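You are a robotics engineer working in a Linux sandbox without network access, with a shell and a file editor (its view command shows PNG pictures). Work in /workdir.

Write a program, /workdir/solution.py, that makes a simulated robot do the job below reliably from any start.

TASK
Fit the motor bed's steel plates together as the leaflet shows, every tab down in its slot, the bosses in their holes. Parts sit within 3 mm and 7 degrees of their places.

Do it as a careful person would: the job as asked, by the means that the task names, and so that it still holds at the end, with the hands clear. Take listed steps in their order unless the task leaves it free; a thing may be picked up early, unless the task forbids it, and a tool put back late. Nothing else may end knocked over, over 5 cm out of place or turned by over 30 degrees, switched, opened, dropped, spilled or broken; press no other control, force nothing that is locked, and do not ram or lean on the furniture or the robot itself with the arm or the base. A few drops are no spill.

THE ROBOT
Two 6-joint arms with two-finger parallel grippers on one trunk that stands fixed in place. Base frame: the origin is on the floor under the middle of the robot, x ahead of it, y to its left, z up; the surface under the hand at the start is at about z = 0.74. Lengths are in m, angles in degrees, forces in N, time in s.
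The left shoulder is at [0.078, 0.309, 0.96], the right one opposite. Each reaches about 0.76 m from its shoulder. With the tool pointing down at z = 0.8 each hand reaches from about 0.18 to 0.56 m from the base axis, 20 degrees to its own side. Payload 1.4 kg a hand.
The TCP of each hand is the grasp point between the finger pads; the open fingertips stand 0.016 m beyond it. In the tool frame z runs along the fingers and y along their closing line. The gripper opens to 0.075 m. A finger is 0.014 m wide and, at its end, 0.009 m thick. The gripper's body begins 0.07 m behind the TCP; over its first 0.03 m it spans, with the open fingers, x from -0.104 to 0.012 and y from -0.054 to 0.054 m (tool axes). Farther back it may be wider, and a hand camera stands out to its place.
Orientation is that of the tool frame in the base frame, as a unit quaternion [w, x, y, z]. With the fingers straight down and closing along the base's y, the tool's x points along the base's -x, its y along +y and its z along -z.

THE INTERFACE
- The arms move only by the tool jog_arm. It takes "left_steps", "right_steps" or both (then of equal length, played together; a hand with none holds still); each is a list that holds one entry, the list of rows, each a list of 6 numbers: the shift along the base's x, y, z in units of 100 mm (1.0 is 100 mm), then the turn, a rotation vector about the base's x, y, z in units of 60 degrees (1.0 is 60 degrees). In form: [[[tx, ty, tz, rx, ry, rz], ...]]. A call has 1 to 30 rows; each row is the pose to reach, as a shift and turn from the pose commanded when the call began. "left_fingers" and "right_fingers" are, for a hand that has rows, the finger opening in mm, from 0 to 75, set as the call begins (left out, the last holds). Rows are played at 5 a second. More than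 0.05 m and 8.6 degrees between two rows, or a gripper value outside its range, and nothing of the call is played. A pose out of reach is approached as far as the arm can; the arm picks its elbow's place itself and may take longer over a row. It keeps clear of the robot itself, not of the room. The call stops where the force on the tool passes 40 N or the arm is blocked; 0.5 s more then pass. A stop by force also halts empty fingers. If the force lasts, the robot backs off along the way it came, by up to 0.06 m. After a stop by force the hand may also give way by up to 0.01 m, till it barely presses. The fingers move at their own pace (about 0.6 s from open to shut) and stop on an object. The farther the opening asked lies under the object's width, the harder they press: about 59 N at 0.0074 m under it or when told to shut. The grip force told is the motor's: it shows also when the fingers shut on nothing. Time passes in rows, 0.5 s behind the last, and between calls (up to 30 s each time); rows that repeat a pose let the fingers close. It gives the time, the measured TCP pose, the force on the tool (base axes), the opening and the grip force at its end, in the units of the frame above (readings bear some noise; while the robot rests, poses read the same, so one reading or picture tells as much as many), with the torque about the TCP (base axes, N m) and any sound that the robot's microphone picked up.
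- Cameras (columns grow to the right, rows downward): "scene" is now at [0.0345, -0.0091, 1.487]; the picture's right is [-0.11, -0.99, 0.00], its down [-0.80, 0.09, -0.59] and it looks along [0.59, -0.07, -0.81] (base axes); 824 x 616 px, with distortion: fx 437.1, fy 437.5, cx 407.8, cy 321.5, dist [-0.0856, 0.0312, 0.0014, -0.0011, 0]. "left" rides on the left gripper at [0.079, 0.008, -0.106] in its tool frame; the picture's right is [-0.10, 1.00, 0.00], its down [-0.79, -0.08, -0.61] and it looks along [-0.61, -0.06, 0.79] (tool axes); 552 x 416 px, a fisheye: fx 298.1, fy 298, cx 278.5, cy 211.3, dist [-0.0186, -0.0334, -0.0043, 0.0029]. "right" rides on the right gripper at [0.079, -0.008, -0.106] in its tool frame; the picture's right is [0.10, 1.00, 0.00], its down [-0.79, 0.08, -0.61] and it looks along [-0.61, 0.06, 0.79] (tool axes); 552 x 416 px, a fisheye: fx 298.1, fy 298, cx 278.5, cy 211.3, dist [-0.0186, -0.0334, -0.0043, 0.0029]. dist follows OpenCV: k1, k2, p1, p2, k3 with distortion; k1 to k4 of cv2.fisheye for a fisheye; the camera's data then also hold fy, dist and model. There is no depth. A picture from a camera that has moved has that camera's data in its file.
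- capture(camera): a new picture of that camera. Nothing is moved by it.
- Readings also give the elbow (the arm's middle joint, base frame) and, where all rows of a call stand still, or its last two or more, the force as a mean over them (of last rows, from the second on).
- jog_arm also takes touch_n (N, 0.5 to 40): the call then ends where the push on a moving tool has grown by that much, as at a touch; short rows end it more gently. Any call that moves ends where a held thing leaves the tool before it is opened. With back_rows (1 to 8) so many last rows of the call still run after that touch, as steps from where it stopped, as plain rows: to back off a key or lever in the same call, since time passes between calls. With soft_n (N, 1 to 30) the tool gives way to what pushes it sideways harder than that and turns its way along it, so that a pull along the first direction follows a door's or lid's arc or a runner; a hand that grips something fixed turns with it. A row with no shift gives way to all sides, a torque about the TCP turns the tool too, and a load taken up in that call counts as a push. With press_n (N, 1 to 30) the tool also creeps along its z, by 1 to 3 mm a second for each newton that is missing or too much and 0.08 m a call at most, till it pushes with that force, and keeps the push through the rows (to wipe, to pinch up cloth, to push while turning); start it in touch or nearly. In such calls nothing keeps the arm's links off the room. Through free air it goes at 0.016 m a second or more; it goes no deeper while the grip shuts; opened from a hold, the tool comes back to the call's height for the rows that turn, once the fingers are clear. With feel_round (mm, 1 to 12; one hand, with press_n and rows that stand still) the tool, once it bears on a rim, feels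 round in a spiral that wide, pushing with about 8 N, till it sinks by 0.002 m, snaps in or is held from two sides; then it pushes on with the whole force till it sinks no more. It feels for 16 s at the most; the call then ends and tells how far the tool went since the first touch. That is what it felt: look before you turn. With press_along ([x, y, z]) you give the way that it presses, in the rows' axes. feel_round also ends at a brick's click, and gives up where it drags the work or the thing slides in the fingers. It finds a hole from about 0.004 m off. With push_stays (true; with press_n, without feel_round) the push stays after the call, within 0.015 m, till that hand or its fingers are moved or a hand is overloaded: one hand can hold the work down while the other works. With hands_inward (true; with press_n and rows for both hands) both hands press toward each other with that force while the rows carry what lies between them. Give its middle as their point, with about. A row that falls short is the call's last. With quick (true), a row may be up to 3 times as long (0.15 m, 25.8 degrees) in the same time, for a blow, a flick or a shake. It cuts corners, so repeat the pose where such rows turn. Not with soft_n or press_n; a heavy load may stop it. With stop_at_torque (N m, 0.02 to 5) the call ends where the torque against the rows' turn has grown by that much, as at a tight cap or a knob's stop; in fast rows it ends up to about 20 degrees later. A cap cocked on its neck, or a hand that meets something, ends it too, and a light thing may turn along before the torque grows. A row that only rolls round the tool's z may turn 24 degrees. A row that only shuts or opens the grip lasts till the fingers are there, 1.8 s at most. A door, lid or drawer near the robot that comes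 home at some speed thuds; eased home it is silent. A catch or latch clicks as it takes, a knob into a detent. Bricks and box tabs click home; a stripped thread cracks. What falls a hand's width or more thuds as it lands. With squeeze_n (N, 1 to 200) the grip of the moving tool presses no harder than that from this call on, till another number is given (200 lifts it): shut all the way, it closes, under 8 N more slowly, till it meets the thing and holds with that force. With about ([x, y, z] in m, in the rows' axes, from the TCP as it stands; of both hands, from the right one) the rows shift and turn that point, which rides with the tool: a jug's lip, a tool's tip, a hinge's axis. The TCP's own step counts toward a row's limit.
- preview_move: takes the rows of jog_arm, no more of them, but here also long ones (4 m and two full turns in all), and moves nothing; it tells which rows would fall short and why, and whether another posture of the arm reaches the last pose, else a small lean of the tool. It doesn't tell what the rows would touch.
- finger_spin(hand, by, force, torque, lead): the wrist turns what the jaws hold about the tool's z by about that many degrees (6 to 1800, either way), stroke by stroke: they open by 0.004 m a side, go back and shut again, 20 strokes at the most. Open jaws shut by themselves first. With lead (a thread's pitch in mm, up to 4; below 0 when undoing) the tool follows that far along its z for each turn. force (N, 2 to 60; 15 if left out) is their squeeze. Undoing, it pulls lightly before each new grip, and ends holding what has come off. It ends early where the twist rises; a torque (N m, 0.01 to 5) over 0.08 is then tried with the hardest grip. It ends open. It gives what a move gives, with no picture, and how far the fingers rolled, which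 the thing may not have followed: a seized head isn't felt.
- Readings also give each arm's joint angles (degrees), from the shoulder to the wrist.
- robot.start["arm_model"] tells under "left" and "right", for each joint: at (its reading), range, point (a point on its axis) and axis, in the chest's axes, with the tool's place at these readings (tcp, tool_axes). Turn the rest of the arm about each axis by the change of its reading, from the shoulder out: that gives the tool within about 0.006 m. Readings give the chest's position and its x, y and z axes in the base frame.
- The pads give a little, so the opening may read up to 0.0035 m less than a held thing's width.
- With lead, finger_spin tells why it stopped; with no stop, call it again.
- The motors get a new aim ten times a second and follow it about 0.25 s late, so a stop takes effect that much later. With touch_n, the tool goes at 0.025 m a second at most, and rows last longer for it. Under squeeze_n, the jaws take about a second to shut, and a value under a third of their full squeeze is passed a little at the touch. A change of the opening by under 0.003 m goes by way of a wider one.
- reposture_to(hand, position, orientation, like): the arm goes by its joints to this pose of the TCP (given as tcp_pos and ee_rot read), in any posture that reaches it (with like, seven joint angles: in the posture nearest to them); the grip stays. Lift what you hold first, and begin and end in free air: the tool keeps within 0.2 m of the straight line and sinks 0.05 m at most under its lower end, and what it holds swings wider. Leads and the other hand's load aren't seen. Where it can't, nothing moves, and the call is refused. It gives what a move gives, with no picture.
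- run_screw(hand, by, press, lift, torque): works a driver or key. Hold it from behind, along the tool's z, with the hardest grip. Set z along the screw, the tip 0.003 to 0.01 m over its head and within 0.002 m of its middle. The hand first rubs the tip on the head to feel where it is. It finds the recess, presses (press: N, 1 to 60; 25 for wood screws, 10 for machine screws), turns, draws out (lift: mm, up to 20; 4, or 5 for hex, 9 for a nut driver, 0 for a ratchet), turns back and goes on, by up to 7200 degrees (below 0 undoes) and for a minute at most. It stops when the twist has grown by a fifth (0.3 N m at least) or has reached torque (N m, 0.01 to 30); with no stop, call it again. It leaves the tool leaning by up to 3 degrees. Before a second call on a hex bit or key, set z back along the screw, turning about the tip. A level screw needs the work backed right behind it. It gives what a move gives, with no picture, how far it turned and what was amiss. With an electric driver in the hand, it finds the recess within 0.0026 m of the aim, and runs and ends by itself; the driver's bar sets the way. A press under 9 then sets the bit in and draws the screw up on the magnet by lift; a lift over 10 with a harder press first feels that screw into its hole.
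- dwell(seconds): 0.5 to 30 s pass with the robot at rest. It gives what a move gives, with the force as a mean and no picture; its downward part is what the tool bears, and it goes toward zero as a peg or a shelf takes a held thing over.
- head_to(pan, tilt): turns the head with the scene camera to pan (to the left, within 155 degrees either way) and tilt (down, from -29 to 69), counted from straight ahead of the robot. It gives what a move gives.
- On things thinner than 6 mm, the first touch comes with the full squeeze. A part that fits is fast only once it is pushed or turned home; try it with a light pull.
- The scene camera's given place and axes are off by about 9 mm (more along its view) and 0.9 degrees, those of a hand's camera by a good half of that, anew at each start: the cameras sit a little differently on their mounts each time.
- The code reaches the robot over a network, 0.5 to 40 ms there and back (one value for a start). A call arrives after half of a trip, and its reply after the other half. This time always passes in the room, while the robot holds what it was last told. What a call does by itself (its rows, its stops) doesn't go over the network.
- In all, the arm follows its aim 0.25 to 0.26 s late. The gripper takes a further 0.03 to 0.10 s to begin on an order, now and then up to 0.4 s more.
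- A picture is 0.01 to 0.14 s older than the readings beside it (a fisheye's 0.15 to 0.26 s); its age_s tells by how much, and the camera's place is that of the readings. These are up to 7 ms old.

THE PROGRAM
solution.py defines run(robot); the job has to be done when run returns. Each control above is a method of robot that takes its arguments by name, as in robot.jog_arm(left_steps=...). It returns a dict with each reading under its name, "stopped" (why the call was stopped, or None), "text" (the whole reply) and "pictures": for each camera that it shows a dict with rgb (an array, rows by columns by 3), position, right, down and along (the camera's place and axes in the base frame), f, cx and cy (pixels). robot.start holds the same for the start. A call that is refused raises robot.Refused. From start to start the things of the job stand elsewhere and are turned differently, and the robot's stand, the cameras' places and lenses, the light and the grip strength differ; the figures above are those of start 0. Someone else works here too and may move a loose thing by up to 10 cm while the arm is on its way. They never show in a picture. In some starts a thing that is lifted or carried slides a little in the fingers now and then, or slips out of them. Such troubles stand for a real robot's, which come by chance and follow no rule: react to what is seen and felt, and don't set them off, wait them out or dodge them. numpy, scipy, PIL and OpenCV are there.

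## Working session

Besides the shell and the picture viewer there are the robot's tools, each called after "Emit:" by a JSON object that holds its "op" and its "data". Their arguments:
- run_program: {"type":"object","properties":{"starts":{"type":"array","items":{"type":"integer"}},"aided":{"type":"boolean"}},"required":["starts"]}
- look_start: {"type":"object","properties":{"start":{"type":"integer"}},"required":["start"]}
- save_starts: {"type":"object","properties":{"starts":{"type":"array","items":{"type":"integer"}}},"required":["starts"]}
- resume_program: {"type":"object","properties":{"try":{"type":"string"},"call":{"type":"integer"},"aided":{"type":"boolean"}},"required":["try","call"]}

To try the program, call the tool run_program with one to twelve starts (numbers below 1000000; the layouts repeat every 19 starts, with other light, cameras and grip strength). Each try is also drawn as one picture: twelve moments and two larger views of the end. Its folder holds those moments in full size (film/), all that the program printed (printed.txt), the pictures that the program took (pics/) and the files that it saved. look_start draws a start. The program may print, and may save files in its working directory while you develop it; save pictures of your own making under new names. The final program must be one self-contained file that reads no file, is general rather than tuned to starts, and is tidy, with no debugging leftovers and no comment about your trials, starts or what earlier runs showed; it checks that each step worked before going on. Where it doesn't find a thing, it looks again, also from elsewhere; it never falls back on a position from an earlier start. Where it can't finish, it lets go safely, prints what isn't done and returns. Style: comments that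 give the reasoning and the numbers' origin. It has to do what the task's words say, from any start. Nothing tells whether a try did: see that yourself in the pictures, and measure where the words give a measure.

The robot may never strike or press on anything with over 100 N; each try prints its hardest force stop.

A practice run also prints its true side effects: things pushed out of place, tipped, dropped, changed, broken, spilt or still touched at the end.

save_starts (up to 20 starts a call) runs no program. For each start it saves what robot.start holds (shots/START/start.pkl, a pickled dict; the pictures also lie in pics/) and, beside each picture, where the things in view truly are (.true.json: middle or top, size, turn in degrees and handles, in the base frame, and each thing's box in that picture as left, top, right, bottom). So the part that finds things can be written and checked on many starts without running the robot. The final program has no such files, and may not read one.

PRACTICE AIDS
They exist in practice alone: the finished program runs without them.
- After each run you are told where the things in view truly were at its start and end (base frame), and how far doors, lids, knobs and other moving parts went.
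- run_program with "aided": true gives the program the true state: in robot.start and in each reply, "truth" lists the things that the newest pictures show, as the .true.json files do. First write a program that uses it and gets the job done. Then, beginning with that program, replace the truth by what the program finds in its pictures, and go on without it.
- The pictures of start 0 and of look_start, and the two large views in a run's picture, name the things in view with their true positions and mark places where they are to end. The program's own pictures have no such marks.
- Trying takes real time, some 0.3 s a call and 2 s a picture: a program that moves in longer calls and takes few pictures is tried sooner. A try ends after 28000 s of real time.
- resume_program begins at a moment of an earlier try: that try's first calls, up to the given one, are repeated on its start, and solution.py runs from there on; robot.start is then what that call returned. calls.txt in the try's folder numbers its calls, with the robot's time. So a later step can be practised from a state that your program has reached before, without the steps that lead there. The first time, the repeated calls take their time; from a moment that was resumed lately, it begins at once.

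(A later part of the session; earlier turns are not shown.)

```bash
cd /workdir && ls && wc -l src/*.py && cat src/a_math.py src/b_shapes.py
```

```text
a2.py
build.py
dev.py
e1.py
e2.py
e3.py
e4.py
e5.py
e6.py
mont.py
pics
rec.py
rect.py
runs
shots
solution.py
src
start0
t1.py
t10.py
t11.py
t12.py
t13.py
t14.py
t15.py
t16.py
t17.py
t18.py
t19.py
t2.py
t20.py
t21.py
t22.py
t3.py
t4.py
t5.py
t6.py
t7.py
t8.py
t9.py
v
xbase.py
xkin.py
xkin2.py
  116 src/a_math.py
  216 src/b_shapes.py
  347 src/c_vision.py
  176 src/d_arm_model.py
  162 src/e_arm.py
  189 src/f_bench.py
  127 src/g_survey.py
  139 src/h_plan.py
 1472 total
import itertools

import cv2
import numpy as np
from scipy.ndimage import distance_transform_edt

MM = 0.001
DEG = np.pi / 180
TABLE = 0.74                      # height of the bench top, from the task
HANDS = ("left", "right")
EX, EY, EZ = np.eye(3)


# --------------------------------------------------------------------------------------
# Poses are 4x4 matrices; a small change of pose is six numbers (shift, rotation vector).
# --------------------------------------------------------------------------------------

def rotation(vector):
    return cv2.Rodrigues(np.asarray(vector, float))[0]


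def rotation_vector(matrix):
    skew = np.array([matrix[2, 1] - matrix[1, 2], matrix[0, 2] - matrix[2, 0], matrix[1, 0] - matrix[0, 1]]) / 2
    sine, cosine = np.linalg.norm(skew), (np.trace(matrix) - 1) / 2
    if cosine < -0.99:            # near a half turn the skew part says nothing
        return cv2.Rodrigues(np.ascontiguousarray(matrix))[0].ravel()
    return skew * (np.arctan2(sine, cosine) / sine if sine > 1e-12 else 1.0)


def pose(position=(0, 0, 0), axes=None):
    out = np.eye(4)
    out[:3, 3] = position
    if axes is not None:
        out[:3, :3] = axes
    return out


def shift(x=0.0, y=0.0, z=0.0):
    return pose((x, y, z))


def turn(axis, degrees):
    return pose(axes=rotation(np.asarray(axis) * degrees * DEG))


def inverse(t):
    return pose(-t[:3, :3].T @ t[:3, 3], t[:3, :3].T)


def from_six(six):
    return pose(six[:3], rotation(six[3:]))


def to_six(t):
    return np.r_[t[:3, 3], rotation_vector(t[:3, :3])]


def difference(a, b):
    """Shift and turn, in the axes both are given in, that lead from pose b to pose a."""
    return np.r_[a[:3, 3] - b[:3, 3], rotation_vector(a[:3, :3] @ b[:3, :3].T)]


def moved(t, six):
    """The opposite of difference: pose t shifted, and turned about its own origin."""
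    return pose(t[:3, 3] + six[:3], rotation(six[3:]) @ t[:3, :3])


def about(point, change):
    """The motion that applies `change` with `point` as its origin."""
    return pose(point) @ change @ pose(-np.asarray(point))


def apply(t, points):
    return points @ t[:3, :3].T + t[:3, 3]


def unit(v):
    return v / np.maximum(np.linalg.norm(v, axis=-1, keepdims=True), 1e-12)


def cross(a, b):
    """np.cross without its overhead."""
    return np.stack([a[..., 1] * b[..., 2] - a[..., 2] * b[..., 1],
                     a[..., 2] * b[..., 0] - a[..., 0] * b[..., 2],
                     a[..., 0] * b[..., 1] - a[..., 1] * b[..., 0]], -1)


def angle_between(a, b):
    """In degrees."""
    return np.arccos(np.clip(np.dot(unit(a), unit(b)), -1, 1)) / DEG


def orthonormal(axes):
    u, _, vt = np.linalg.svd(axes)
    return u @ vt


def from_quaternion(q):
    w, v = q[0], np.asarray(q[1:], float)
    return rotation(unit(v) * 2 * np.arctan2(np.linalg.norm(v), w))


def to_quaternion(axes):
    v = rotation_vector(axes)
    half = np.linalg.norm(v) / 2
    return [float(np.cos(half)), *(float(c) for c in unit(v) * np.sin(half))]


def heading(v):
    return np.arctan2(v[1], v[0]) / DEG


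def spreads(shift_mm, turn_deg):
    """Six standard deviations from one or three of each kind; 0 means that it cannot move that way."""
    return np.r_[np.broadcast_to(shift_mm, 3) * MM, np.broadcast_to(turn_deg, 3) * DEG]


# --------------------------------------------------------------------------------------
# Shapes. Everything on the bench is made of prisms: an outline with holes, drawn out.
# --------------------------------------------------------------------------------------

class Prism:
    """Outline and holes in mm, drawn out from low to high along z or (for plates on edge) along y."""
    CELL = 0.5 * MM
    RIM = 0.03                    # distances to the outline are tabled this far around it

    def __init__(self, outline, low, high, holes=(), along="z"):
        self.axes = np.eye(3) if along == "z" else np.array([EX, EZ, -EY])
        self.low, self.high = low * MM, high * MM
        self.loops = [self._wound(outline, 1)] + [self._wound(hole, -1) for hole in holes]
        self.box = np.array([[*self.loops[0].min(0), self.low], [*self.loops[0].max(0), self.high]])
        self.corner = self.box[0, :2] - self.RIM
        size = np.ceil((self.box[1, :2] + self.RIM - self.corner) / self.CELL).astype(int)
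        solid = np.zeros(size[::-1], np.uint8)
        cv2.fillPoly(solid, [np.round((loop - self.corner) / self.CELL * 16).astype(np.int32) for loop in self.loops],
                     1, shift=4)
        self.volume = solid.sum() * self.CELL ** 2 * (self.high - self.low)
        self.table = ((distance_transform_edt(solid == 0) - np.maximum(distance_transform_edt(solid) - 1, 0))
                      * self.CELL).astype(np.float32)

    @staticmethod
    def _wound(loop, sense):
        """Wound so that the material lies to the left."""
        loop = np.array(loop, float) * MM
        area = np.sum(loop[:, 0] * np.roll(loop[:, 1], -1) - loop[:, 1] * np.roll(loop[:, 0], -1))
        return loop if area * sense > 0 else loop[::-1]

    def _outline_distance(self, flat):
        cell = np.rint((flat - self.corner) / self.CELL).astype(int)
        return self.table[np.clip(cell[..., 1], 0, self.table.shape[0] - 1),
                          np.clip(cell[..., 0], 0, self.table.shape[1] - 1)]

    def distance(self, points):
        """From the surface, negative inside; never told as more than about RIM sideways."""
        local = points @ self.axes.T
        side = self._outline_distance(local[..., :2])
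        face = np.maximum(self.low - local[..., 2], local[..., 2] - self.high)
        return np.minimum(np.maximum(side, face), 0) + np.hypot(np.maximum(side, 0), np.maximum(face, 0))

    def hides(self, eye, points):
        """Which of the lines from the eye to the points pass through the prism."""
        eye, rays = self.axes @ eye, (points - eye) @ self.axes.T
        rays[np.abs(rays) < 1e-9] = 1e-9
        near, far = (self.box[0] + 0.1 * MM - eye) / rays, (self.box[1] - 0.1 * MM - eye) / rays
        enter = np.maximum(np.minimum(near, far).max(1), 0)
        leave = np.minimum(np.maximum(near, far).min(1), 1)
        hidden = enter < leave
        if hidden.any():
            along = enter[hidden, None] + (leave - enter)[hidden, None] * np.linspace(0.02, 0.98, 9)
            inside = self._outline_distance(eye[:2] + along[..., None] * rays[hidden, None, :2]) < -0.2 * MM
            hidden[hidden] = inside.any(1)
        return hidden

    def edges(self):
        """Each edge as its two ends, the normals of its two faces, and whether it is a sharp one."""
        out = []
        for loop in self.loops:
            ahead = unit(np.roll(loop, -1, 0) - loop)
            outward = np.c_[ahead[:, 1], -ahead[:, 0], np.zeros(len(loop))]
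            for i, (a, b) in enumerate(zip(loop, np.roll(loop, -1, 0))):
                out.append(([*a, self.high], [*b, self.high], EZ, outward[i], True))
                out.append(([*a, self.low], [*b, self.low], -EZ, outward[i], True))
                out.append(([*a, self.low], [*a, self.high], outward[i - 1], outward[i],
                            outward[i - 1] @ outward[i] < np.cos(50 * DEG)))
        return [(*(np.array(v) @ self.axes for v in edge[:4]), edge[4]) for edge in out]


class Shape:
    """Prisms (or bare lines, in mm), with points strewn along their edges for the cameras to look for."""

    def __init__(self, name, prisms, spacing=1.0 * MM, lines=()):
        self.name, self.prisms, self.spacing = name, prisms, spacing
        edges = [edge for prism in prisms for edge in prism.edges()]
        edges += [(a * MM, b * MM, EX, -EX, True) for line in lines for a, b in zip(line, line[1:])]
        rows = []
        for number, (a, b, first, second, sharp) in enumerate(edges):
            length = np.linalg.norm(b - a)
            count = max(1, round(length / spacing))
            for t in (np.arange(count) + 0.5) / count:
                rows.append([*(a + t * (b - a)), *((b - a) / length), *first, *second, sharp, number])
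        rows = np.array(rows)
        # Where two prisms meet, an edge may lie buried in the other one.
        rows = rows[self.distance(rows[:, :3] + 0.6 * MM * (rows[:, 6:9] + rows[:, 9:12])) > 0]
        self.points, self.tangents, self.first, self.second = (rows[:, i:i + 3] for i in (0, 3, 6, 9))
        self.sharp, self.edge = rows[:, 12] > 0, rows[:, 13].astype(int)
        # Golden-ratio ranks: the points under any rank are spread evenly, so far things can be thinned out.
        order = np.lexsort((np.arange(len(rows)), np.round(self.first @ [1, 2, 3], 3) * self.sharp))
        self.rank = np.empty(len(rows))
        self.rank[order] = np.arange(len(rows)) * 0.6180339887 % 1
        self.probes = self.points[self.rank < spacing / (4 * MM)]   # enough to feel for collisions
        core = (self.points - 2.4 * MM * (self.first + self.second))[self.sharp & (self.rank < spacing / (4 * MM))]
        self.core = core[self.distance(core) < -1.8 * MM]           # well inside it
        self.box = np.array([self.points.min(0), self.points.max(0)])
        self.middle = self.box.mean(0)
        self.mass = 7850 * sum(prism.volume for prism in prisms)    # if it is of steel
        self.radius = np.linalg.norm(self.points - self.middle, axis=1).max()

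    def distance(self, points):
        return np.min([np.ones(len(points))] + [prism.distance(points) for prism in self.prisms], 0)

    def hides(self, eye, points):
        return np.any([np.zeros(len(points), bool)] + [prism.hides(eye, points) for prism in self.prisms], 0)


def rectangle(x, y, length, width):
    return [(x + a * length / 2, y + b * width / 2) for a, b in ((-1, -1), (1, -1), (1, 1), (-1, 1))]


def circle(x, y, diameter, corners=24):
    angles = np.arange(corners) * 2 * np.pi / corners
    return np.c_[x + diameter / 2 * np.cos(angles), y + diameter / 2 * np.sin(angles)]


def both_ways(*values):
    return [sign * value for value in values for sign in (-1, 1)]


def plate(name, half, holes=()):
    """A 5 mm plate on edge, from the half of its outline at x > 0; z = 0 is its shoulder on the sole plate."""
    outline = list(half) + [(-x, z) for x, z in half[::-1]]
    return Shape(name, [Prism(outline, -2.5, 2.5, holes, along="y")])


def tab(x, width, root, tip):
    """Outline of a tab, from smaller to larger x."""
    cut = tip - np.sign(tip - root)
    return [(x - width / 2, root), (x - width / 2, cut), (x - width / 2 + 1, tip),
            (x + width / 2 - 1, tip), (x + width / 2, cut), (x + width / 2, root)]


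def notch(x, mouth, bottom):
    """Outline of a 6 mm notch with 2 mm lead-ins, from smaller to larger x."""
    lead = mouth + 2 * np.sign(bottom - mouth)
    return [(x - 5, mouth), (x - 3, lead), (x - 3, bottom), (x + 3, bottom), (x + 3, lead), (x + 5, mouth)]


def stand(name, length, width, grooves):
    """A board with a pair of battens for each groove."""
    battens = [Prism(rectangle(0, y + side, length - 4, 8), 8, 26) for y in grooves for side in (-8, 8)]
    return Shape(name, [Prism(rectangle(0, 0, length, width), 0, 8)] + battens, 1.5 * MM)


# All sizes in mm, measured on close pictures of the parts.
SOLE = Shape("sole plate", [Prism(
    rectangle(0, 0, 164, 290), -8, 0,
    [rectangle(x, y, 5.8, 24.8) for x in both_ways(28) for y in both_ways(50)]
    + [rectangle(x, y, 18.8, 5.8) for x in both_ways(58) for y in both_ways(75)]
    + [rectangle(0, y, 30.8, 5.8) for y in both_ways(125)]
    + [circle(x, y, 13) for x in both_ways(62) for y in both_ways(122)])])
LONG_RIB = plate("long rib", tab(50, 24, 0, -7.4) + [(100, 0), (100, 31), (87, 56)]
                 + notch(75, 56, 27.7)[::-1] + notch(25, 56, 27.7)[::-1])
MIDDLE_RIB = plate("square middle rib", notch(28, 0, 28.3) + [(62, 0), (62, 56)] + tab(46, 16, 56, 62.5)[::-1])
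END_RIB = plate("sloped end rib", notch(28, 0, 28.3) + tab(58, 18, 0, -7.4) + [(78, 0), (78, 10), (60, 56)]
                + tab(46, 16, 56, 62.5)[::-1])
EYE = plate("lifting eye", [(15, -7.4), (15, 0), (24, 0)]
            + [(24 * np.cos(a * DEG), 32 + 24 * np.sin(a * DEG)) for a in range(0, 90, 12)], [circle(0, 33, 22.6)])
RAIL = Shape("top rail", [Prism(
    rectangle(0, 0, 186, 34), -3.5, 3.5,
    [rectangle(x, 0, 6.4, 17.2) for x in both_ways(25, 75)] + [circle(x, 0, 12.8) for x in both_ways(50)])])
BOSS = Shape("round boss", [Prism(circle(0, 0, 21.6, 32), -8, 8, [circle(0, 0, 8, 16)]),
                            Prism(circle(0, 0, 12), -14.5, -8)], 0.8 * MM)
LONG_STAND = stand("long plate stand", 224, 150, (-55, 0, 55))
SHORT_STAND = stand("short plate stand", 174, 196, both_ways(26, 78))
REST = Shape("rail rest", [Prism(rectangle(0, y, 118, 16), 0, 14) for y in both_ways(63)]
             + [Prism(rectangle(0, 0, 16, 110), 0, 5)], 1.5 * MM)
BLOCK = Shape("boss block", [Prism(rectangle(0, 0, 40, 200), 0, 12, [circle(0, y, 13.6) for y in both_ways(26, 78)])])
LEAFLET = Shape("leaflet", [Prism(rectangle(147, 0, 294, 424), -2, 0)], 3 * MM)


class Thing:
    """A shape at a place."""

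    def __init__(self, shape, place):
        self.shape, self.pose = shape, place

    @property
    def middle(self):
        return apply(self.pose, self.shape.middle)

    @property
    def probes(self):
        return apply(self.pose, self.shape.probes)

    def nearest(self, points, limit):
        """Distance to the nearest of the points, negative if one is inside, `limit` at most."""
        local = (points - self.pose[:3, 3]) @ self.pose[:3, :3]
        local = local[np.all((local > self.shape.box[0] - limit) & (local < self.shape.box[1] + limit), 1)]
        return min(limit, self.shape.distance(local).min()) if len(local) else limit

    def overlaps(self, others):
        """Whether it lies some millimetres deep in one of the others."""
        return any(a.nearest(apply(b.pose, b.shape.core), MM) < -0.5 * MM for other in others for a, b in ((self, other), (other, self))
                   if np.linalg.norm(a.middle - b.middle) < a.shape.radius + b.shape.radius)


class Obstacles:
    """The bench top, the things on it, and a wall at the back that stands for the leaflet and the boxes."""
    FAR = 25 * MM                 # any larger clearance is told as this

    def __init__(self, things, wall=np.inf, floor=TABLE):
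        self.things, self.wall, self.floor = list(things), wall, floor
        self.probes = [thing.probes for thing in self.things]
        self.low, self.high = (np.array([end(p, 0) for p in self.probes]).reshape(-1, 3) for end in (np.min, np.max))

    def clearance(self, movers, least=FAR):
        for mover in movers:
            probes = mover.probes
            low, high = probes.min(0), probes.max(0)
            least = min(least, low[2] - self.floor, self.wall - high[0])
            for i in np.flatnonzero(np.all((self.low < high + least + 3 * MM) & (self.high > low - least - 3 * MM), 1)):
                least = min(least, self.things[i].nearest(probes, max(least, 0)), mover.nearest(self.probes[i], max(least, 0)))
        return least
```

```bash
cd /workdir && cat src/c_vision.py
```

```text
# --------------------------------------------------------------------------------------
# Seeing: a shape's edges are drawn into a picture and slid onto the edges found there.
# --------------------------------------------------------------------------------------

class View:
    """A picture, its lens, and where the camera is believed to be."""

    def __init__(self, picture):
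        self.rgb = np.asarray(picture["rgb"])
        self.focal = np.array([picture["f"], picture.get("fy", picture["f"])])
        self.centre = np.array([picture["cx"], picture["cy"]])
        self.dist = np.array(picture.get("dist", np.zeros(5)))
        self.fisheye = picture.get("model") == "fisheye"
        self.told = pose(picture["position"], orthonormal(np.c_[picture["right"], picture["down"], picture["along"]]))
        self.pose = self.told.copy()
        self.size = np.array(self.rgb.shape[1::-1])
        self.image = cv2.GaussianBlur(self.rgb.astype(np.float32), (0, 0), 0.6)
        self.image *= 130 / np.clip(np.median(self.image), 60, 200)   # so that contrasts compare between cameras
        self.usable = np.zeros(self.rgb.shape[:2], np.uint8)
        self.usable[3:-3, 3:-3] = 1
        if self.fisheye:          # the lens's circle ends about 280 px from the middle
            rows, columns = np.indices(self.usable.shape)
            self.usable[np.hypot(columns - self.centre[0], rows - self.centre[1]) > 0.92 * self.focal[0]] = 0
        self.blockers = []        # parts of the robot that stood in the way
        self._contrast = {}

    @property
    def eye(self):
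        return self.pose[:3, 3]

    def project(self, points):
        return self.project_local((points - self.eye) @ self.pose[:3, :3])

    def project_local(self, local):
        k = self.dist
        if self.fisheye:
            radius = np.maximum(np.hypot(local[..., 0], local[..., 1]), 1e-9)
            angle = np.arctan2(radius, local[..., 2])
            a2 = np.minimum(angle * angle, 1.5)
            flat = local[..., :2] * (angle * (1 + a2 * (k[0] + a2 * (k[1] + a2 * (k[2] + a2 * k[3])))) / radius)[..., None]
        else:
            depth = np.maximum(local[..., 2], 1e-3)
            x, y = local[..., 0] / depth, local[..., 1] / depth
            r2 = np.minimum(x * x + y * y, 3)
            scale = 1 + r2 * (k[0] + r2 * (k[1] + r2 * k[4]))
            flat = np.stack([x * scale + 2 * k[2] * x * y + k[3] * (r2 + 2 * x * x),
                             y * scale + 2 * k[3] * x * y + k[2] * (r2 + 2 * y * y)], -1)
        return flat * self.focal + self.centre

    def rays(self, pixels):
        """Directions, in the room's axes, in which these pixels look."""
        pixels = np.asarray(pixels, float)
        flat = (pixels - self.centre) / self.focal
        for _ in range(12):
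            radius = np.maximum(np.linalg.norm(flat, axis=-1, keepdims=True), 1e-9)
            local = (np.concatenate([flat / radius * np.sin(radius), np.cos(radius)], -1) if self.fisheye
                     else np.concatenate([flat, np.ones_like(radius)], -1))
            flat = flat + (pixels - self.project_local(local)) / self.focal
        return unit(local) @ self.pose[:3, :3].T

    def on_level(self, pixels, height):
        rays = self.rays(pixels)
        return self.eye + rays * ((height - self.eye[2]) / np.minimum(rays[..., 2:], -1e-3))

    def shows(self, pixels):
        at = np.clip(np.rint(pixels).astype(int), 0, self.size - 1)
        return self.usable[at[..., 1], at[..., 0]] > 0

    def blank(self, outline, margin):
        """Leave out what lies behind this outline (points in the camera's frame), and `margin` px around it."""
        corners = [np.rint(self.project_local(outline)).astype(np.int32)]
        cv2.fillPoly(self.usable, corners, 0)
        cv2.polylines(self.usable, corners, True, 0, 2 * margin + 1)

    def contrast(self, slack):
        """For eight directions, how clearly an edge runs that way within `slack` px of each pixel (0 to 1)."""
        if not self._contrast:
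            gx, gy = (cv2.Sobel(self.image, cv2.CV_32F, *d, ksize=3, scale=1 / 8) for d in ((1, 0), (0, 1)))
            xx, xy, yy = (cv2.transform(a * b, np.full((1, 3), 1 / 3)) for a, b in ((gx, gx), (gx, gy), (gy, gy)))
            self._contrast["raw"] = []
            for a in np.arange(8) * np.pi / 8:
                c, s = np.float32(np.cos(a)), np.float32(np.sin(a))
                across = c * c * xx + 2 * c * s * xy + s * s * yy
                sharp = np.maximum(across - 2 * (xx + yy - across), 0)
                self._contrast["raw"].append(sharp / (sharp + np.float32(36)))
        if slack not in self._contrast:
            # In clutter everything matches a little, so take off what is usual in the neighbourhood.
            self._contrast[slack] = np.array(
                [np.where(self.usable, cv2.GaussianBlur(m, (0, 0), slack) - 0.7 * cv2.blur(m, (int(8 * slack) + 5,) * 2), 0)
                 for m in self._contrast["raw"]], np.float32) * (1 + slack / 2)
        return self._contrast[slack]


class Edges:
    """The edge points of some things that one view should show, about `gap` pixels apart."""

    def __init__(self, view, things, others=(), gap=3.0):
        self.view = view
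        parts = []
        for number, thing in enumerate(things):
            shape, eye = thing.shape, apply(inverse(thing.pose), view.eye)
            sight = eye - shape.points
            reach = np.linalg.norm(sight, axis=1)
            sight /= reach[:, None]
            first, second = np.sum(sight * shape.first, 1) > 0, np.sum(sight * shape.second, 1) > 0
            end_on = np.sqrt(np.maximum(1 - np.sum(sight * shape.tangents, 1) ** 2, 0))
            keep = np.where(shape.sharp, first | second, first != second) & (end_on > 0.25)
            keep &= shape.rank < shape.spacing * end_on * view.focal[0] / reach / gap
            index = np.flatnonzero(keep)
            index = index[view.shows(view.project(apply(thing.pose, shape.points[index])))]
            lifted = shape.points[index] + 0.2 * MM * (shape.first[index] + shape.second[index]) + 0.5 * MM * sight[index]
            parts.append(np.c_[apply(thing.pose, shape.points[index]), shape.tangents[index] @ thing.pose[:3, :3].T,
                               apply(thing.pose, lifted), np.full(len(index), number), index,
                               (first != second)[index], shape.edge[index] + 10000 * number])
        rows = np.vstack(parts)
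        for thing in {id(t): t for t in (*things, *others, *view.blockers)}.values():
            rays, middle = rows[:, 6:9] - view.eye, thing.middle - view.eye
            close = np.flatnonzero(np.linalg.norm(cross(unit(rays), middle), axis=1) < thing.shape.radius)
            if len(close):
                back = inverse(thing.pose)
                rows = np.delete(rows, close[thing.shape.hides(apply(back, view.eye), apply(back, rows[close, 6:9]))], 0)
        self.points, self.tangents = rows[:, :3], rows[:, 3:6]
        self.owner, self.index, self.edge = (rows[:, i].astype(int) for i in (9, 10, 12))
        self.outline = rows[:, 11] > 0

    def __len__(self):
        return len(self.points)

    def draw(self, motion):
        """Pixels and their normals after the things have made this motion."""
        points = apply(motion, self.points)
        pixels = self.view.project(points)
        along = unit(self.view.project(points + 1e-4 * self.tangents @ motion[:3, :3].T) - pixels)
        return points, pixels, np.c_[-along[:, 1], along[:, 0]]

    def look(self, pixels, normals, reach):
        """The colour steps along each normal: where they are (px) and how clear (0 to 1)."""
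        steps = np.arange(-reach - 1.5, reach + 1.6, 0.5)
        along = np.c_[normals[:, 1], -normals[:, 0]]
        profile = 0
        for side in (-1.3, 0, 1.3):
            grid = ((pixels + side * along)[:, None] + steps[:, None] * normals[:, None]).astype(np.float32)
            profile = profile + cv2.remap(self.view.image, grid, None, cv2.INTER_LINEAR, borderMode=cv2.BORDER_REPLICATE) / 3
        slope = np.sqrt(np.mean((profile[:, 2:] - profile[:, :-2]) ** 2, 2))
        before, here, after = slope[:, :-2], slope[:, 1:-1], slope[:, 2:]
        peak = (here > before) & (here >= after)
        where = steps[2:-2] + 0.25 * (before - after) / np.minimum(before - 2 * here + after, -1e-6) * peak
        return where, peak * here ** 2 / (here ** 2 + 3.5 ** 2) * (0.5 + 0.5 * here / (slope.max(1, keepdims=True) + 1e-6))


class Fit:
    """Result of fitting: the motion that the things have to make, how well they then match, how sure it is."""

    def __init__(self, motion, six, matched, covariance, sets):
        self.motion, self.six, self.covariance, self.sets = motion, six, covariance, sets
        self.each = matched
        self.count = len(matched)
        self.support = float(matched.mean()) if len(matched) else 0.0
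        self.evidence = float(matched.sum())


def fit(views, things, frame, spread, others=(), reach=(4, 2.5, 1.5, 1.0), start=None, gap=3.0):
    """Move the things as one body onto the edges in the views.

    The motion is a shift and turn in `frame`, expected to be within `spread`. Each round looks a shorter
    way (`reach`, px) for an edge, and takes all edges in reach by their clearness and nearness.
    """
    back, free = inverse(frame), spread > 0
    six = np.zeros(6) if start is None else np.array(start, float)
    covariance, sets, matched = np.diag(spread ** 2), [], np.zeros(0)
    for number, width in enumerate(reach):
        if number in (0, 2):      # what is hidden changes as the things move
            base = frame @ from_six(six) @ back
            placed = [Thing(t.shape, base @ t.pose) for t in things]
            rest = [t for t in others if t not in things]
            sets = [s for s in (Edges(view, placed, rest, gap) for view in views) if len(s)]
            base = inverse(base)
        if not sets:
            break
        found = []
        for edges in sets:
            here = frame @ from_six(six)
            points, pixels, normals = edges.draw(here @ back @ base)
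            arms = points - here[:3, 3]
            pull = np.stack([np.sum((edges.view.project(points + 1e-5 * axis) - pixels) * normals, 1) / 1e-5
                             for axis in np.eye(3)], 1)
            found.append((np.c_[pull @ frame[:3, :3], cross(arms, pull) @ frame[:3, :3]],
                          *edges.look(pixels, normals, np.ceil(2 * width))))
        slopes, where, clear = (np.vstack(column) for column in zip(*found))
        step = np.zeros(6)
        for _ in range(4):
            miss = where - (slopes @ step)[:, None]
            weights = clear * np.exp(-0.5 * (miss / (0.6 * width)) ** 2)
            total = weights.sum(1)
            aim = (weights * where).sum(1) / (total + 1e-9)
            # Neighbouring points err alike, so each counts as if it were good to 1.2 px at best.
            trust = total / (total + 0.15) * np.minimum(clear.max(1) + 0.2, 1) / max(1.2, 0.8 * width) ** 2
            matrix = (slopes.T * trust @ slopes)[np.ix_(free, free)] + np.diag(spread[free] ** -2.0)
            step[free] = np.linalg.solve(matrix, (slopes.T @ (trust * aim))[free] - six[free] / spread[free] ** 2)
        covariance[np.ix_(free, free)] = np.linalg.inv(matrix)
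        matched = (clear * np.exp(-0.5 * ((where - (slopes @ step)[:, None]) / 0.8) ** 2)).max(1)
        six = np.r_[six[:3] + step[:3], rotation_vector(rotation(step[3:]) @ rotation(six[3:]))]
    return Fit(frame @ from_six(six) @ back, six, matched, covariance, sets)


def grid(step, *half_widths):
    """All offsets on a grid, with one column for each half width."""
    axes = [np.arange(-round(h / step), round(h / step) + 1) * step for h in half_widths]
    return np.stack(np.meshgrid(*axes, indexing="ij"), -1).reshape(-1, len(axes))


def scan(sets, motions, offsets, slack, keep=3, apart=8 * MM, most=160):
    """Try every motion with every offset on sets of Edges; the best few, with scores, no two nearer than `apart`."""
    sets = [edges for edges in sets if len(edges)]
    hits = []
    for motion in motions if sets else ():
        score = np.zeros(len(offsets), np.float32)
        for edges in sets:
            view, stride = edges.view, 1 + len(edges) // most
            points, _, normals = (column[::stride] for column in edges.draw(motion))
            direction = np.rint(np.arctan2(normals[:, 1], normals[:, 0]) / (np.pi / 8)).astype(int) % 8
            local = ((points - view.eye) @ view.pose[:3, :3]).astype(np.float32)
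            local = local + (offsets @ view.pose[:3, :3]).astype(np.float32)[:, None]
            at = np.clip(np.rint(view.project_local(local)).astype(int), 0, view.size - 1)
            score += view.contrast(slack)[direction, at[..., 1], at[..., 0]].sum(1) * stride
        for _ in range(keep):
            best = score.argmax()
            hits.append((float(score[best]), pose(offsets[best]) @ motion))
            score[np.linalg.norm(offsets - offsets[best], axis=1) < apart] = -np.inf
    kept = []
    for score, motion in sorted(hits, key=lambda hit: -hit[0]):
        probe = sets[0].points[::1 + len(sets[0]) // 12]
        if all(np.linalg.norm(apply(motion, probe) - apply(other, probe), axis=1).max() > apart for _, other in kept):
            kept.append((score, motion))
            if len(kept) == keep:
                break
    return kept


def best_fit(views, things, frame, spread, others, hits, **options):
    """The best of the fits that start from each of a scan's hits."""
    fits = [fit(views, things, frame, spread, others, start=to_six(inverse(frame) @ motion @ frame), **options)
            for _, motion in hits or [(0, np.eye(4))]]
    return max(fits, key=lambda result: result.evidence)


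class EdgeMap:
    """The edges of several views, drawn onto level planes over the bench.

    A level edge falls on the same cells from every view only in the plane at its true height, so it adds up there.
    Each cell holds the edge's clearness times the cosine and sine of twice its direction, and the clearness itself.
    """
    CELL, STEP = 1.5 * MM, 4 * MM
    CORNER, SIZE = np.array([0.16, -0.66]), (512, 880)

    def __init__(self, views, explained=()):
        """The edges of the `explained` things are left out."""
        self.views, self.levels, self.masks = views, {}, [view.usable.copy() for view in views]
        for view, mask in zip(views, self.masks) if explained else ():
            drawn = np.zeros_like(mask)
            pixels = np.rint(view.project(Edges(view, explained, gap=1.5).points)).astype(int)
            drawn[pixels[:, 1], pixels[:, 0]] = 1
            for thing in explained:
                if thing.shape is LEAFLET:    # its drawings look like parts
                    ahead = thing.probes[(thing.probes - view.eye) @ view.pose[:3, 2] > 0.05]
                    if len(ahead):
                        cv2.fillConvexPoly(drawn, cv2.convexHull(np.rint(view.project(ahead)).astype(np.int32)), 1)
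            mask[cv2.dilate(drawn, np.ones((5, 5))) > 0] = 0

    def level(self, number):
        if number not in self.levels:
            cells = np.indices(np.array(self.SIZE) // 8).transpose(1, 2, 0) * 8 + 3.5
            points = np.dstack([self.CORNER + cells * self.CELL, np.full(cells.shape[:2], TABLE + number * self.STEP)])
            total, count = np.zeros((3, *self.SIZE), np.float32), np.zeros(self.SIZE, np.float32)
            for view, mask in zip(self.views, self.masks):
                sight = points - view.eye
                pixels = view.project(points)
                pixels[unit(sight) @ view.pose[:3, 2] < 0.3] = -1000
                pixels = cv2.resize(pixels.astype(np.float32), self.SIZE[::-1])
                # Pixels to a cell, along the foreshortened way: coarse views count less.
                detail = view.focal[0] * self.CELL * np.abs(sight[..., 2]) / np.sum(sight ** 2, 2)
                weight = cv2.resize(np.minimum(detail, 1).astype(np.float32), self.SIZE[::-1])
                weight *= cv2.erode(cv2.remap(mask, pixels, None, cv2.INTER_NEAREST), np.ones((3, 3)))
                image = cv2.remap(view.image, pixels, None, cv2.INTER_LINEAR)
                gy, gx = (cv2.Sobel(image, cv2.CV_32F, *d, ksize=3, scale=1 / 8) for d in ((1, 0), (0, 1)))
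                xx, xy, yy = (cv2.transform(a * b, np.full((1, 3), 1 / 3)) for a, b in ((gx, gx), (gx, gy), (gy, gy)))
                scale = weight / (xx + yy + 36)
                total += [(yy - xx) * scale, -2 * xy * scale, (xx + yy) * scale]
                count += weight
            self.levels[number] = np.array([cv2.GaussianBlur(part / (count + 0.3), (0, 0), 0.8) for part in total])
        return self.levels[number]

    def match(self, points, tangents, low, high):
        """The mean clearness of edges at these points, for each shift of them between the cells low and high."""
        score = np.zeros(high - low, np.float32)
        twice = 2 * np.arctan2(tangents[:, 1], tangents[:, 0])
        for cell, number, angle in zip(np.rint(points[:, :2] / self.CELL).astype(int),
                                       np.rint((points[:, 2] - TABLE) / self.STEP).astype(int), twice):
            first, last = np.maximum(low + cell, 0), np.minimum(high + cell, self.SIZE)
            if np.all(last > first):
                part = score[tuple(map(slice, first - low - cell, last - low - cell))]
                for plane, share in zip(self.level(number), (np.cos(angle), np.sin(angle))):
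                    part += plane[tuple(map(slice, first, last))] * np.float32(share)
        return score / len(points)

    def find(self, points, tangents, poses, keep, apart, region):
        """Where on the bench these edges, in one of the poses about the origin, match best: (score, pose) pairs."""
        low, high = self._cells(region)
        best, which = np.full(high - low, -1.0, np.float32), np.zeros(high - low, int)
        for number, start in enumerate(poses):
            score = self.match(apply(start, points), tangents @ start[:3, :3].T, low, high)
            which[score > best] = number
            best = np.maximum(best, score)
        return [(score, shift(*spot) @ poses[which[cell]]) for score, spot, cell in self._peaks(best, low, keep, apart)]

    def spots(self, keep, region):
        """Where edges of many directions crowd together, as on any small thing however it lies."""
        low, high = self._cells(region)
        levels = [[cv2.GaussianBlur(plane, (0, 0), 5) for plane in self.level(number)] for number in (3, 5)]
        score = np.max([total - np.hypot(cosine, sine) for cosine, sine, total in levels], 0)
        return [spot for _, spot, _ in self._peaks(score[tuple(map(slice, low, high))], low, keep, 22 * MM)]

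    def _cells(self, region):
        return (np.clip(np.rint((np.array(end) - self.CORNER) / self.CELL).astype(int), 0, self.SIZE) for end in region)

    def _peaks(self, score, low, keep, apart):
        score = score.copy()
        for _ in range(keep):
            cell = np.unravel_index(score.argmax(), score.shape)
            yield float(score[cell]), self.CORNER + (low + cell) * self.CELL, cell
            cv2.circle(score, (int(cell[1]), int(cell[0])), round(apart / self.CELL), -1.0, -1)


def top_edges(things, most):
    """Points and tangents on the edges that show from above and run more or less level."""
    rows = []
    for thing in things:
        shape, up = thing.shape, thing.pose[2, :3]
        first, second = shape.first @ up > 0.05, shape.second @ up > 0.05
        shown = np.where(shape.sharp, first | second, first != second) & (np.abs(shape.tangents @ up) < 0.75)
        shown &= ~shape.hides(shape.middle + up, shape.points + 0.3 * MM * (shape.first + shape.second + up))
        rows.append(np.c_[apply(thing.pose, shape.points), shape.tangents @ thing.pose[:3, :3].T,
                          shape.rank / shape.spacing][shown])
    rows = np.vstack(rows)
    rows = rows[np.argsort(rows[:, 6])[:most]]
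    return rows[:, :3], rows[:, 3:6]
```

```bash
cd /workdir && cat src/d_arm_model.py
```

```text
# --------------------------------------------------------------------------------------
# The arm as a chain of six joints, and the hand as a set of shapes.
# --------------------------------------------------------------------------------------

# From robot.start["arm_model"], at the posture with the upper arm upright and the fingers straight down.
# The angles here count from that posture, about these axes for both arms.
JOINT_AXES = np.array([EZ, EY, EY, EY, EX, EZ])
LINKS = np.array([(0.02, 0, 0), (0, 0, 0.264), (0.245, 0, 0.06), (0, 0, -0.074), (0, 0, 0), (-0.044, 0, -0.1663)])
SHOULDER = {"left": np.array([0.06, 0.3, 0.96]), "right": np.array([0.06, -0.3, 0.96])}
DOWN = np.diag([-1.0, 1.0, -1.0])
FOREARM_SLANT = np.arctan2(LINKS[2, 0], LINKS[2, 2])
LOWEST = np.array([-140, -88, -FOREARM_SLANT / DEG, -178, -88, -118]) * DEG
HIGHEST = np.array([140, 118, 85, -2, 88, 118]) * DEG


def forward(hand, angles):
    """The tool's pose, the joints' places, and the Jacobian (shift and turn in the room's axes)."""
    axes, at, places, spins = np.eye(3), SHOULDER[hand], [], []
    for axis, link, angle in zip(JOINT_AXES, LINKS, angles):
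        places.append(at)
        spins.append(axes @ axis)
        axes = axes @ rotation(axis * angle)
        at = at + axes @ link
    places, spins = np.array(places), np.array(spins)
    return pose(at, axes @ DOWN), places, np.vstack([cross(spins, at - places).T, spins.T])


def backward(hand, tool):
    """Joint angles for a pose of the tool, elbow up; out of reach, the elbow comes out overstretched."""
    axes = tool[:3, :3] @ DOWN
    wrist = tool[:3, 3] - axes @ LINKS[5] - SHOULDER[hand]
    swing = np.arctan2(wrist[1], wrist[0])
    m = rotation(-swing * EZ) @ axes
    pitch = np.arctan2(m[0, 2], m[2, 2])
    out = np.hypot(wrist[0], wrist[1]) - LINKS[0, 0] - LINKS[3, 2] * np.sin(pitch)
    up = wrist[2] - LINKS[3, 2] * np.cos(pitch)
    upper, fore = LINKS[1, 2], np.linalg.norm(LINKS[2])
    bend = np.arccos(np.clip((out ** 2 + up ** 2 - upper ** 2 - fore ** 2) / (2 * upper * fore), -1, 1))
    lift = np.arctan2(out, up) - np.arctan2(fore * np.sin(bend), upper + fore * np.cos(bend))
    elbow = bend - FOREARM_SLANT
    return np.array([swing, lift, elbow, pitch - lift - elbow,
                     -np.arcsin(np.clip(m[1, 2], -1, 1)), np.arctan2(m[1, 0], m[1, 1])])


def leeway(angles):
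    """Degrees to the nearest joint limit. The last 12 degrees of the elbow add only 3 mm of reach and are left out."""
    return (np.minimum(angles - LOWEST - 12 * DEG * np.eye(6)[2], HIGHEST - angles)).min() / DEG


def tool_axes(yaw, pitch=0.0, roll=0.0):
    """Fingers down, camera on the near side of `yaw`; a negative pitch points the fingers away from the camera."""
    return rotation(EZ * yaw * DEG) @ rotation(EY * pitch * DEG) @ rotation(EX * roll * DEG) @ DOWN


# Where the hand cameras are meant to sit in the tool's frame (from the task; the right is the left mirrored).
MOUNT = {hand: pose((0.0795, side * 0.0077, -0.1066), orthonormal(np.array(
    [[-side * 0.098, -0.787, -0.609], [0.995, -side * 0.077, -side * 0.060], [0, -0.612, 0.791]])))
    for hand, side in zip(HANDS, (1, -1))}

# A finger from the side, in three slices with their thickness: the task's sizes, filled in from pictures.
FINGER_SLICES = [([(7, 16), (-7, 16), (-10.5, 10), (-15, 5), (-20, -2), (-26, -12), (7, -12)], 9),
                 ([(7, -12), (-26, -12), (-41, -35), (7, -35)], 17),
                 ([(7, -35), (-41, -35), (-52, -47), (-72, -57), (-100, -63), (-100, -70), (7, -70)], 25)]
FINGERS = {side: Shape("finger", [Prism(outline, *sorted((0, -side * thick)), along="y")
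                                  for outline, thick in FINGER_SLICES], 2 * MM) for side in (1, -1)}
PALM = Shape("gripper", [Prism(rectangle(-46, 0, 116, 108), -100, -70),
                         Prism(circle(-44, 0, 64, 8), -200, -100)], 4 * MM)
CAMERA = Shape("hand camera", [Prism([(62, -112), (88, -94), (107, -122), (80, -142)], -22, 22, along="y"),
                               Prism(rectangle(26, 0, 84, 26), -122, -104)], 4 * MM)
LIMBS = {joint: Shape("arm", [Prism(rectangle(0, 0, 70, 80), -35, np.linalg.norm(LINKS[joint]) / MM + 35)], 8 * MM)
         for joint in (1, 2, 3)}

# The finger's edges that stand out against the bench in the hand's own camera (x, y from the pad, z in mm).
FINGER_LINES = [[(6.6, 0.3, 14.3), (6.6, 2.3, 14.3)],
                [(6.6, 2.5, 14.3), (6.6, 3.1, 12.3), (6.6, 5.6, -1.7), (6.6, 8, -13.7), (6.6, 11.4, -21.7), (6.6, 21.8, -46.7)],
                [(-6.3, 0, 12.3), (-14.6, 0, 3.3), (-19.7, 0, -3.7), (-34.9, 0, -27.7)]]
FINGER_WIRES = {side: Shape("finger", [], lines=[np.array(line) * [1, side, 1] for line in FINGER_LINES]) for side in (1, -1)}


def find_mount(hand, pictures, opening):
    """The camera's pose in the tool's frame, from where the open fingers show in its pictures."""
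    views = [View(picture) for picture in pictures]
    for view in views:
        view.pose = MOUNT[hand]
    wires = [Thing(FINGER_WIRES[side], shift(y=side * opening / 2)) for side in (1, -1)]
    offsets = grid(1.5 * MM, 15 * MM, 15 * MM, 33 * MM) @ MOUNT[hand][:3, :3].T     # it strays most along its view
    starts = scan([Edges(view, wires, gap=6) for view in views[:3]], [np.eye(4)], offsets, 1.5, 5, 3 * MM)
    result = best_fit(views, wires, MOUNT[hand], spreads((4, 4, 8), 0.3), (), starts, gap=2)
    return inverse(result.motion) @ MOUNT[hand]


def blank_own_hand(view, mount, opening):
    back = inverse(mount)
    outer = FINGER_LINES[0] + FINGER_LINES[1] + [(7, 25.5, -57), (9, 25.5, -70), (-20, 25.5, -70)]
    for side in (1, -1):
        for inner in ([(-50, 0, -45)] + FINGER_LINES[2][::-1], [(7, 0, -70)]):
            view.blank(apply(back, (np.array(outer + inner) * MM + [0, opening / 2, 0]) * [1, side, 1]), 3)
    rim = [(9, y, -61) for y in range(-55, 56, 10)] + [(12, y, -100) for y in (55, 20)] + [(30, 0, -106)] + [(12, y, -100) for y in (-20, -55)]
    view.blank(apply(back, np.array(rim) * MM), 3)


def hand_things(tool, opening):
    fingers = [Thing(FINGERS[side], tool @ shift(y=side * opening / 2)) for side in (1, -1)]
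    return fingers + [Thing(PALM, tool), Thing(CAMERA, tool)]


def limb_things(places):
    across = unit(cross(EZ, places[1] - places[0]))
    along = {joint: unit(places[joint + 1] - places[joint]) for joint in LIMBS}
    return [Thing(LIMBS[joint], pose(places[joint], np.c_[cross(across, z), across, z])) for joint, z in along.items()]


class Calibration:
    """How the true tool pose follows from the joints' readings, learnt from pictures of the sole plate.

    Unknown are the shoulder's pose (6), and for each joint its zero, its give under gravity and its backlash,
    and a last small correction at the tool (6).
    """
    # Give (rad per N m) and backlash (degrees) as measured on these arms; the task tells how far the zeros stray.
    USUAL = np.r_[np.zeros(4), -0.7 * DEG, np.zeros(7), np.array([0, 0.4, 1, 6, 4, 0.5]) / 1000,
                  np.array([-0.19, -0.04, -0.02, -0.04, -0.07, -0.04]) * DEG, np.zeros(6)]
    SPREAD = np.r_[spreads((20, 20, 6), 0.7), np.full(6, 2.5 * DEG), np.array([1, 1, 2, 3, 3, 2]) / 1000, np.full(6, 0.04 * DEG),
                   spreads(0.8, 0.25)]
    SCATTER = spreads(0.5, 0.1)   # what no such model explains

    def __init__(self, hand):
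        self.hand, self.values, self.samples = hand, self.USUAL.copy(), []
        self.mount = MOUNT[hand]
        self.covariance = np.diag(self.SPREAD ** 2)

    def _chain(self, angles, side, load):
        tool, places, slopes = forward(self.hand, angles)
        # About a kilogram each sits at the elbow, at the wrist and in the hand.
        masses = [(2, 1.0, places[2]), (3, 1.0, places[3]), (6, 1.0, apply(tool, np.array([-0.035, 0, -0.08]))),
                  (6, load, tool[:3, 3])]
        torque = sum(-9.81 * mass * cross(slopes[3:].T, at - places)[:, 2] * (np.arange(6) < joints)
                     for joints, mass, at in masses)
        v = self.values
        tool, places, slopes = forward(self.hand, angles + v[6:12] + v[12:18] * torque + v[18:24] * side)
        base = about(SHOULDER[self.hand], from_six(v[:6]))
        return base @ tool @ from_six(v[24:]), apply(base, places), slopes, torque

    def tool(self, angles, side, load):
        return self._chain(angles, side, load)[:2]

    def camera(self, angles, side, load):
        """The camera's pose, and how it changes with each unknown."""
        tool, _, joints, torque = self._chain(angles, side, load)
        camera = tool @ self.mount

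        def about_point(point, axes):
            return np.block([[axes, cross(axes.T, camera[:3, 3] - point).T], [np.zeros((3, 3)), axes]])
        joints = about_point(tool[:3, 3], np.eye(3)) @ joints
        return camera, np.hstack([about_point(SHOULDER[self.hand], np.eye(3)), joints, joints * torque, joints * side,
                                  about_point(tool[:3, 3], tool[:3, :3])])

    def learn(self, state, seen, covariance):
        """`state` is what camera() takes, `seen` where the picture put the camera."""
        self.samples.append((state, seen, np.linalg.inv(covariance + np.diag(self.SCATTER ** 2))))
        self.solve()

    def solve(self):
        used = self.samples[:12] + self.samples[12:][-40:]
        for _ in range(3 if len(used) < 12 else 1):
            matrix = np.diag(self.SPREAD ** -2.0)
            pull = matrix @ (self.USUAL - self.values)
            for state, seen, weight in used:
                camera, slopes = self.camera(*state)
                miss = difference(seen, camera)
                weight = weight / (1 + (miss @ weight @ miss / 30) * (len(used) > 5))   # a bad picture counts less
                matrix += slopes.T @ weight @ slopes
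                pull += slopes.T @ weight @ miss
            self.covariance = np.linalg.inv(matrix)
            self.values = self.values + self.covariance @ pull
```

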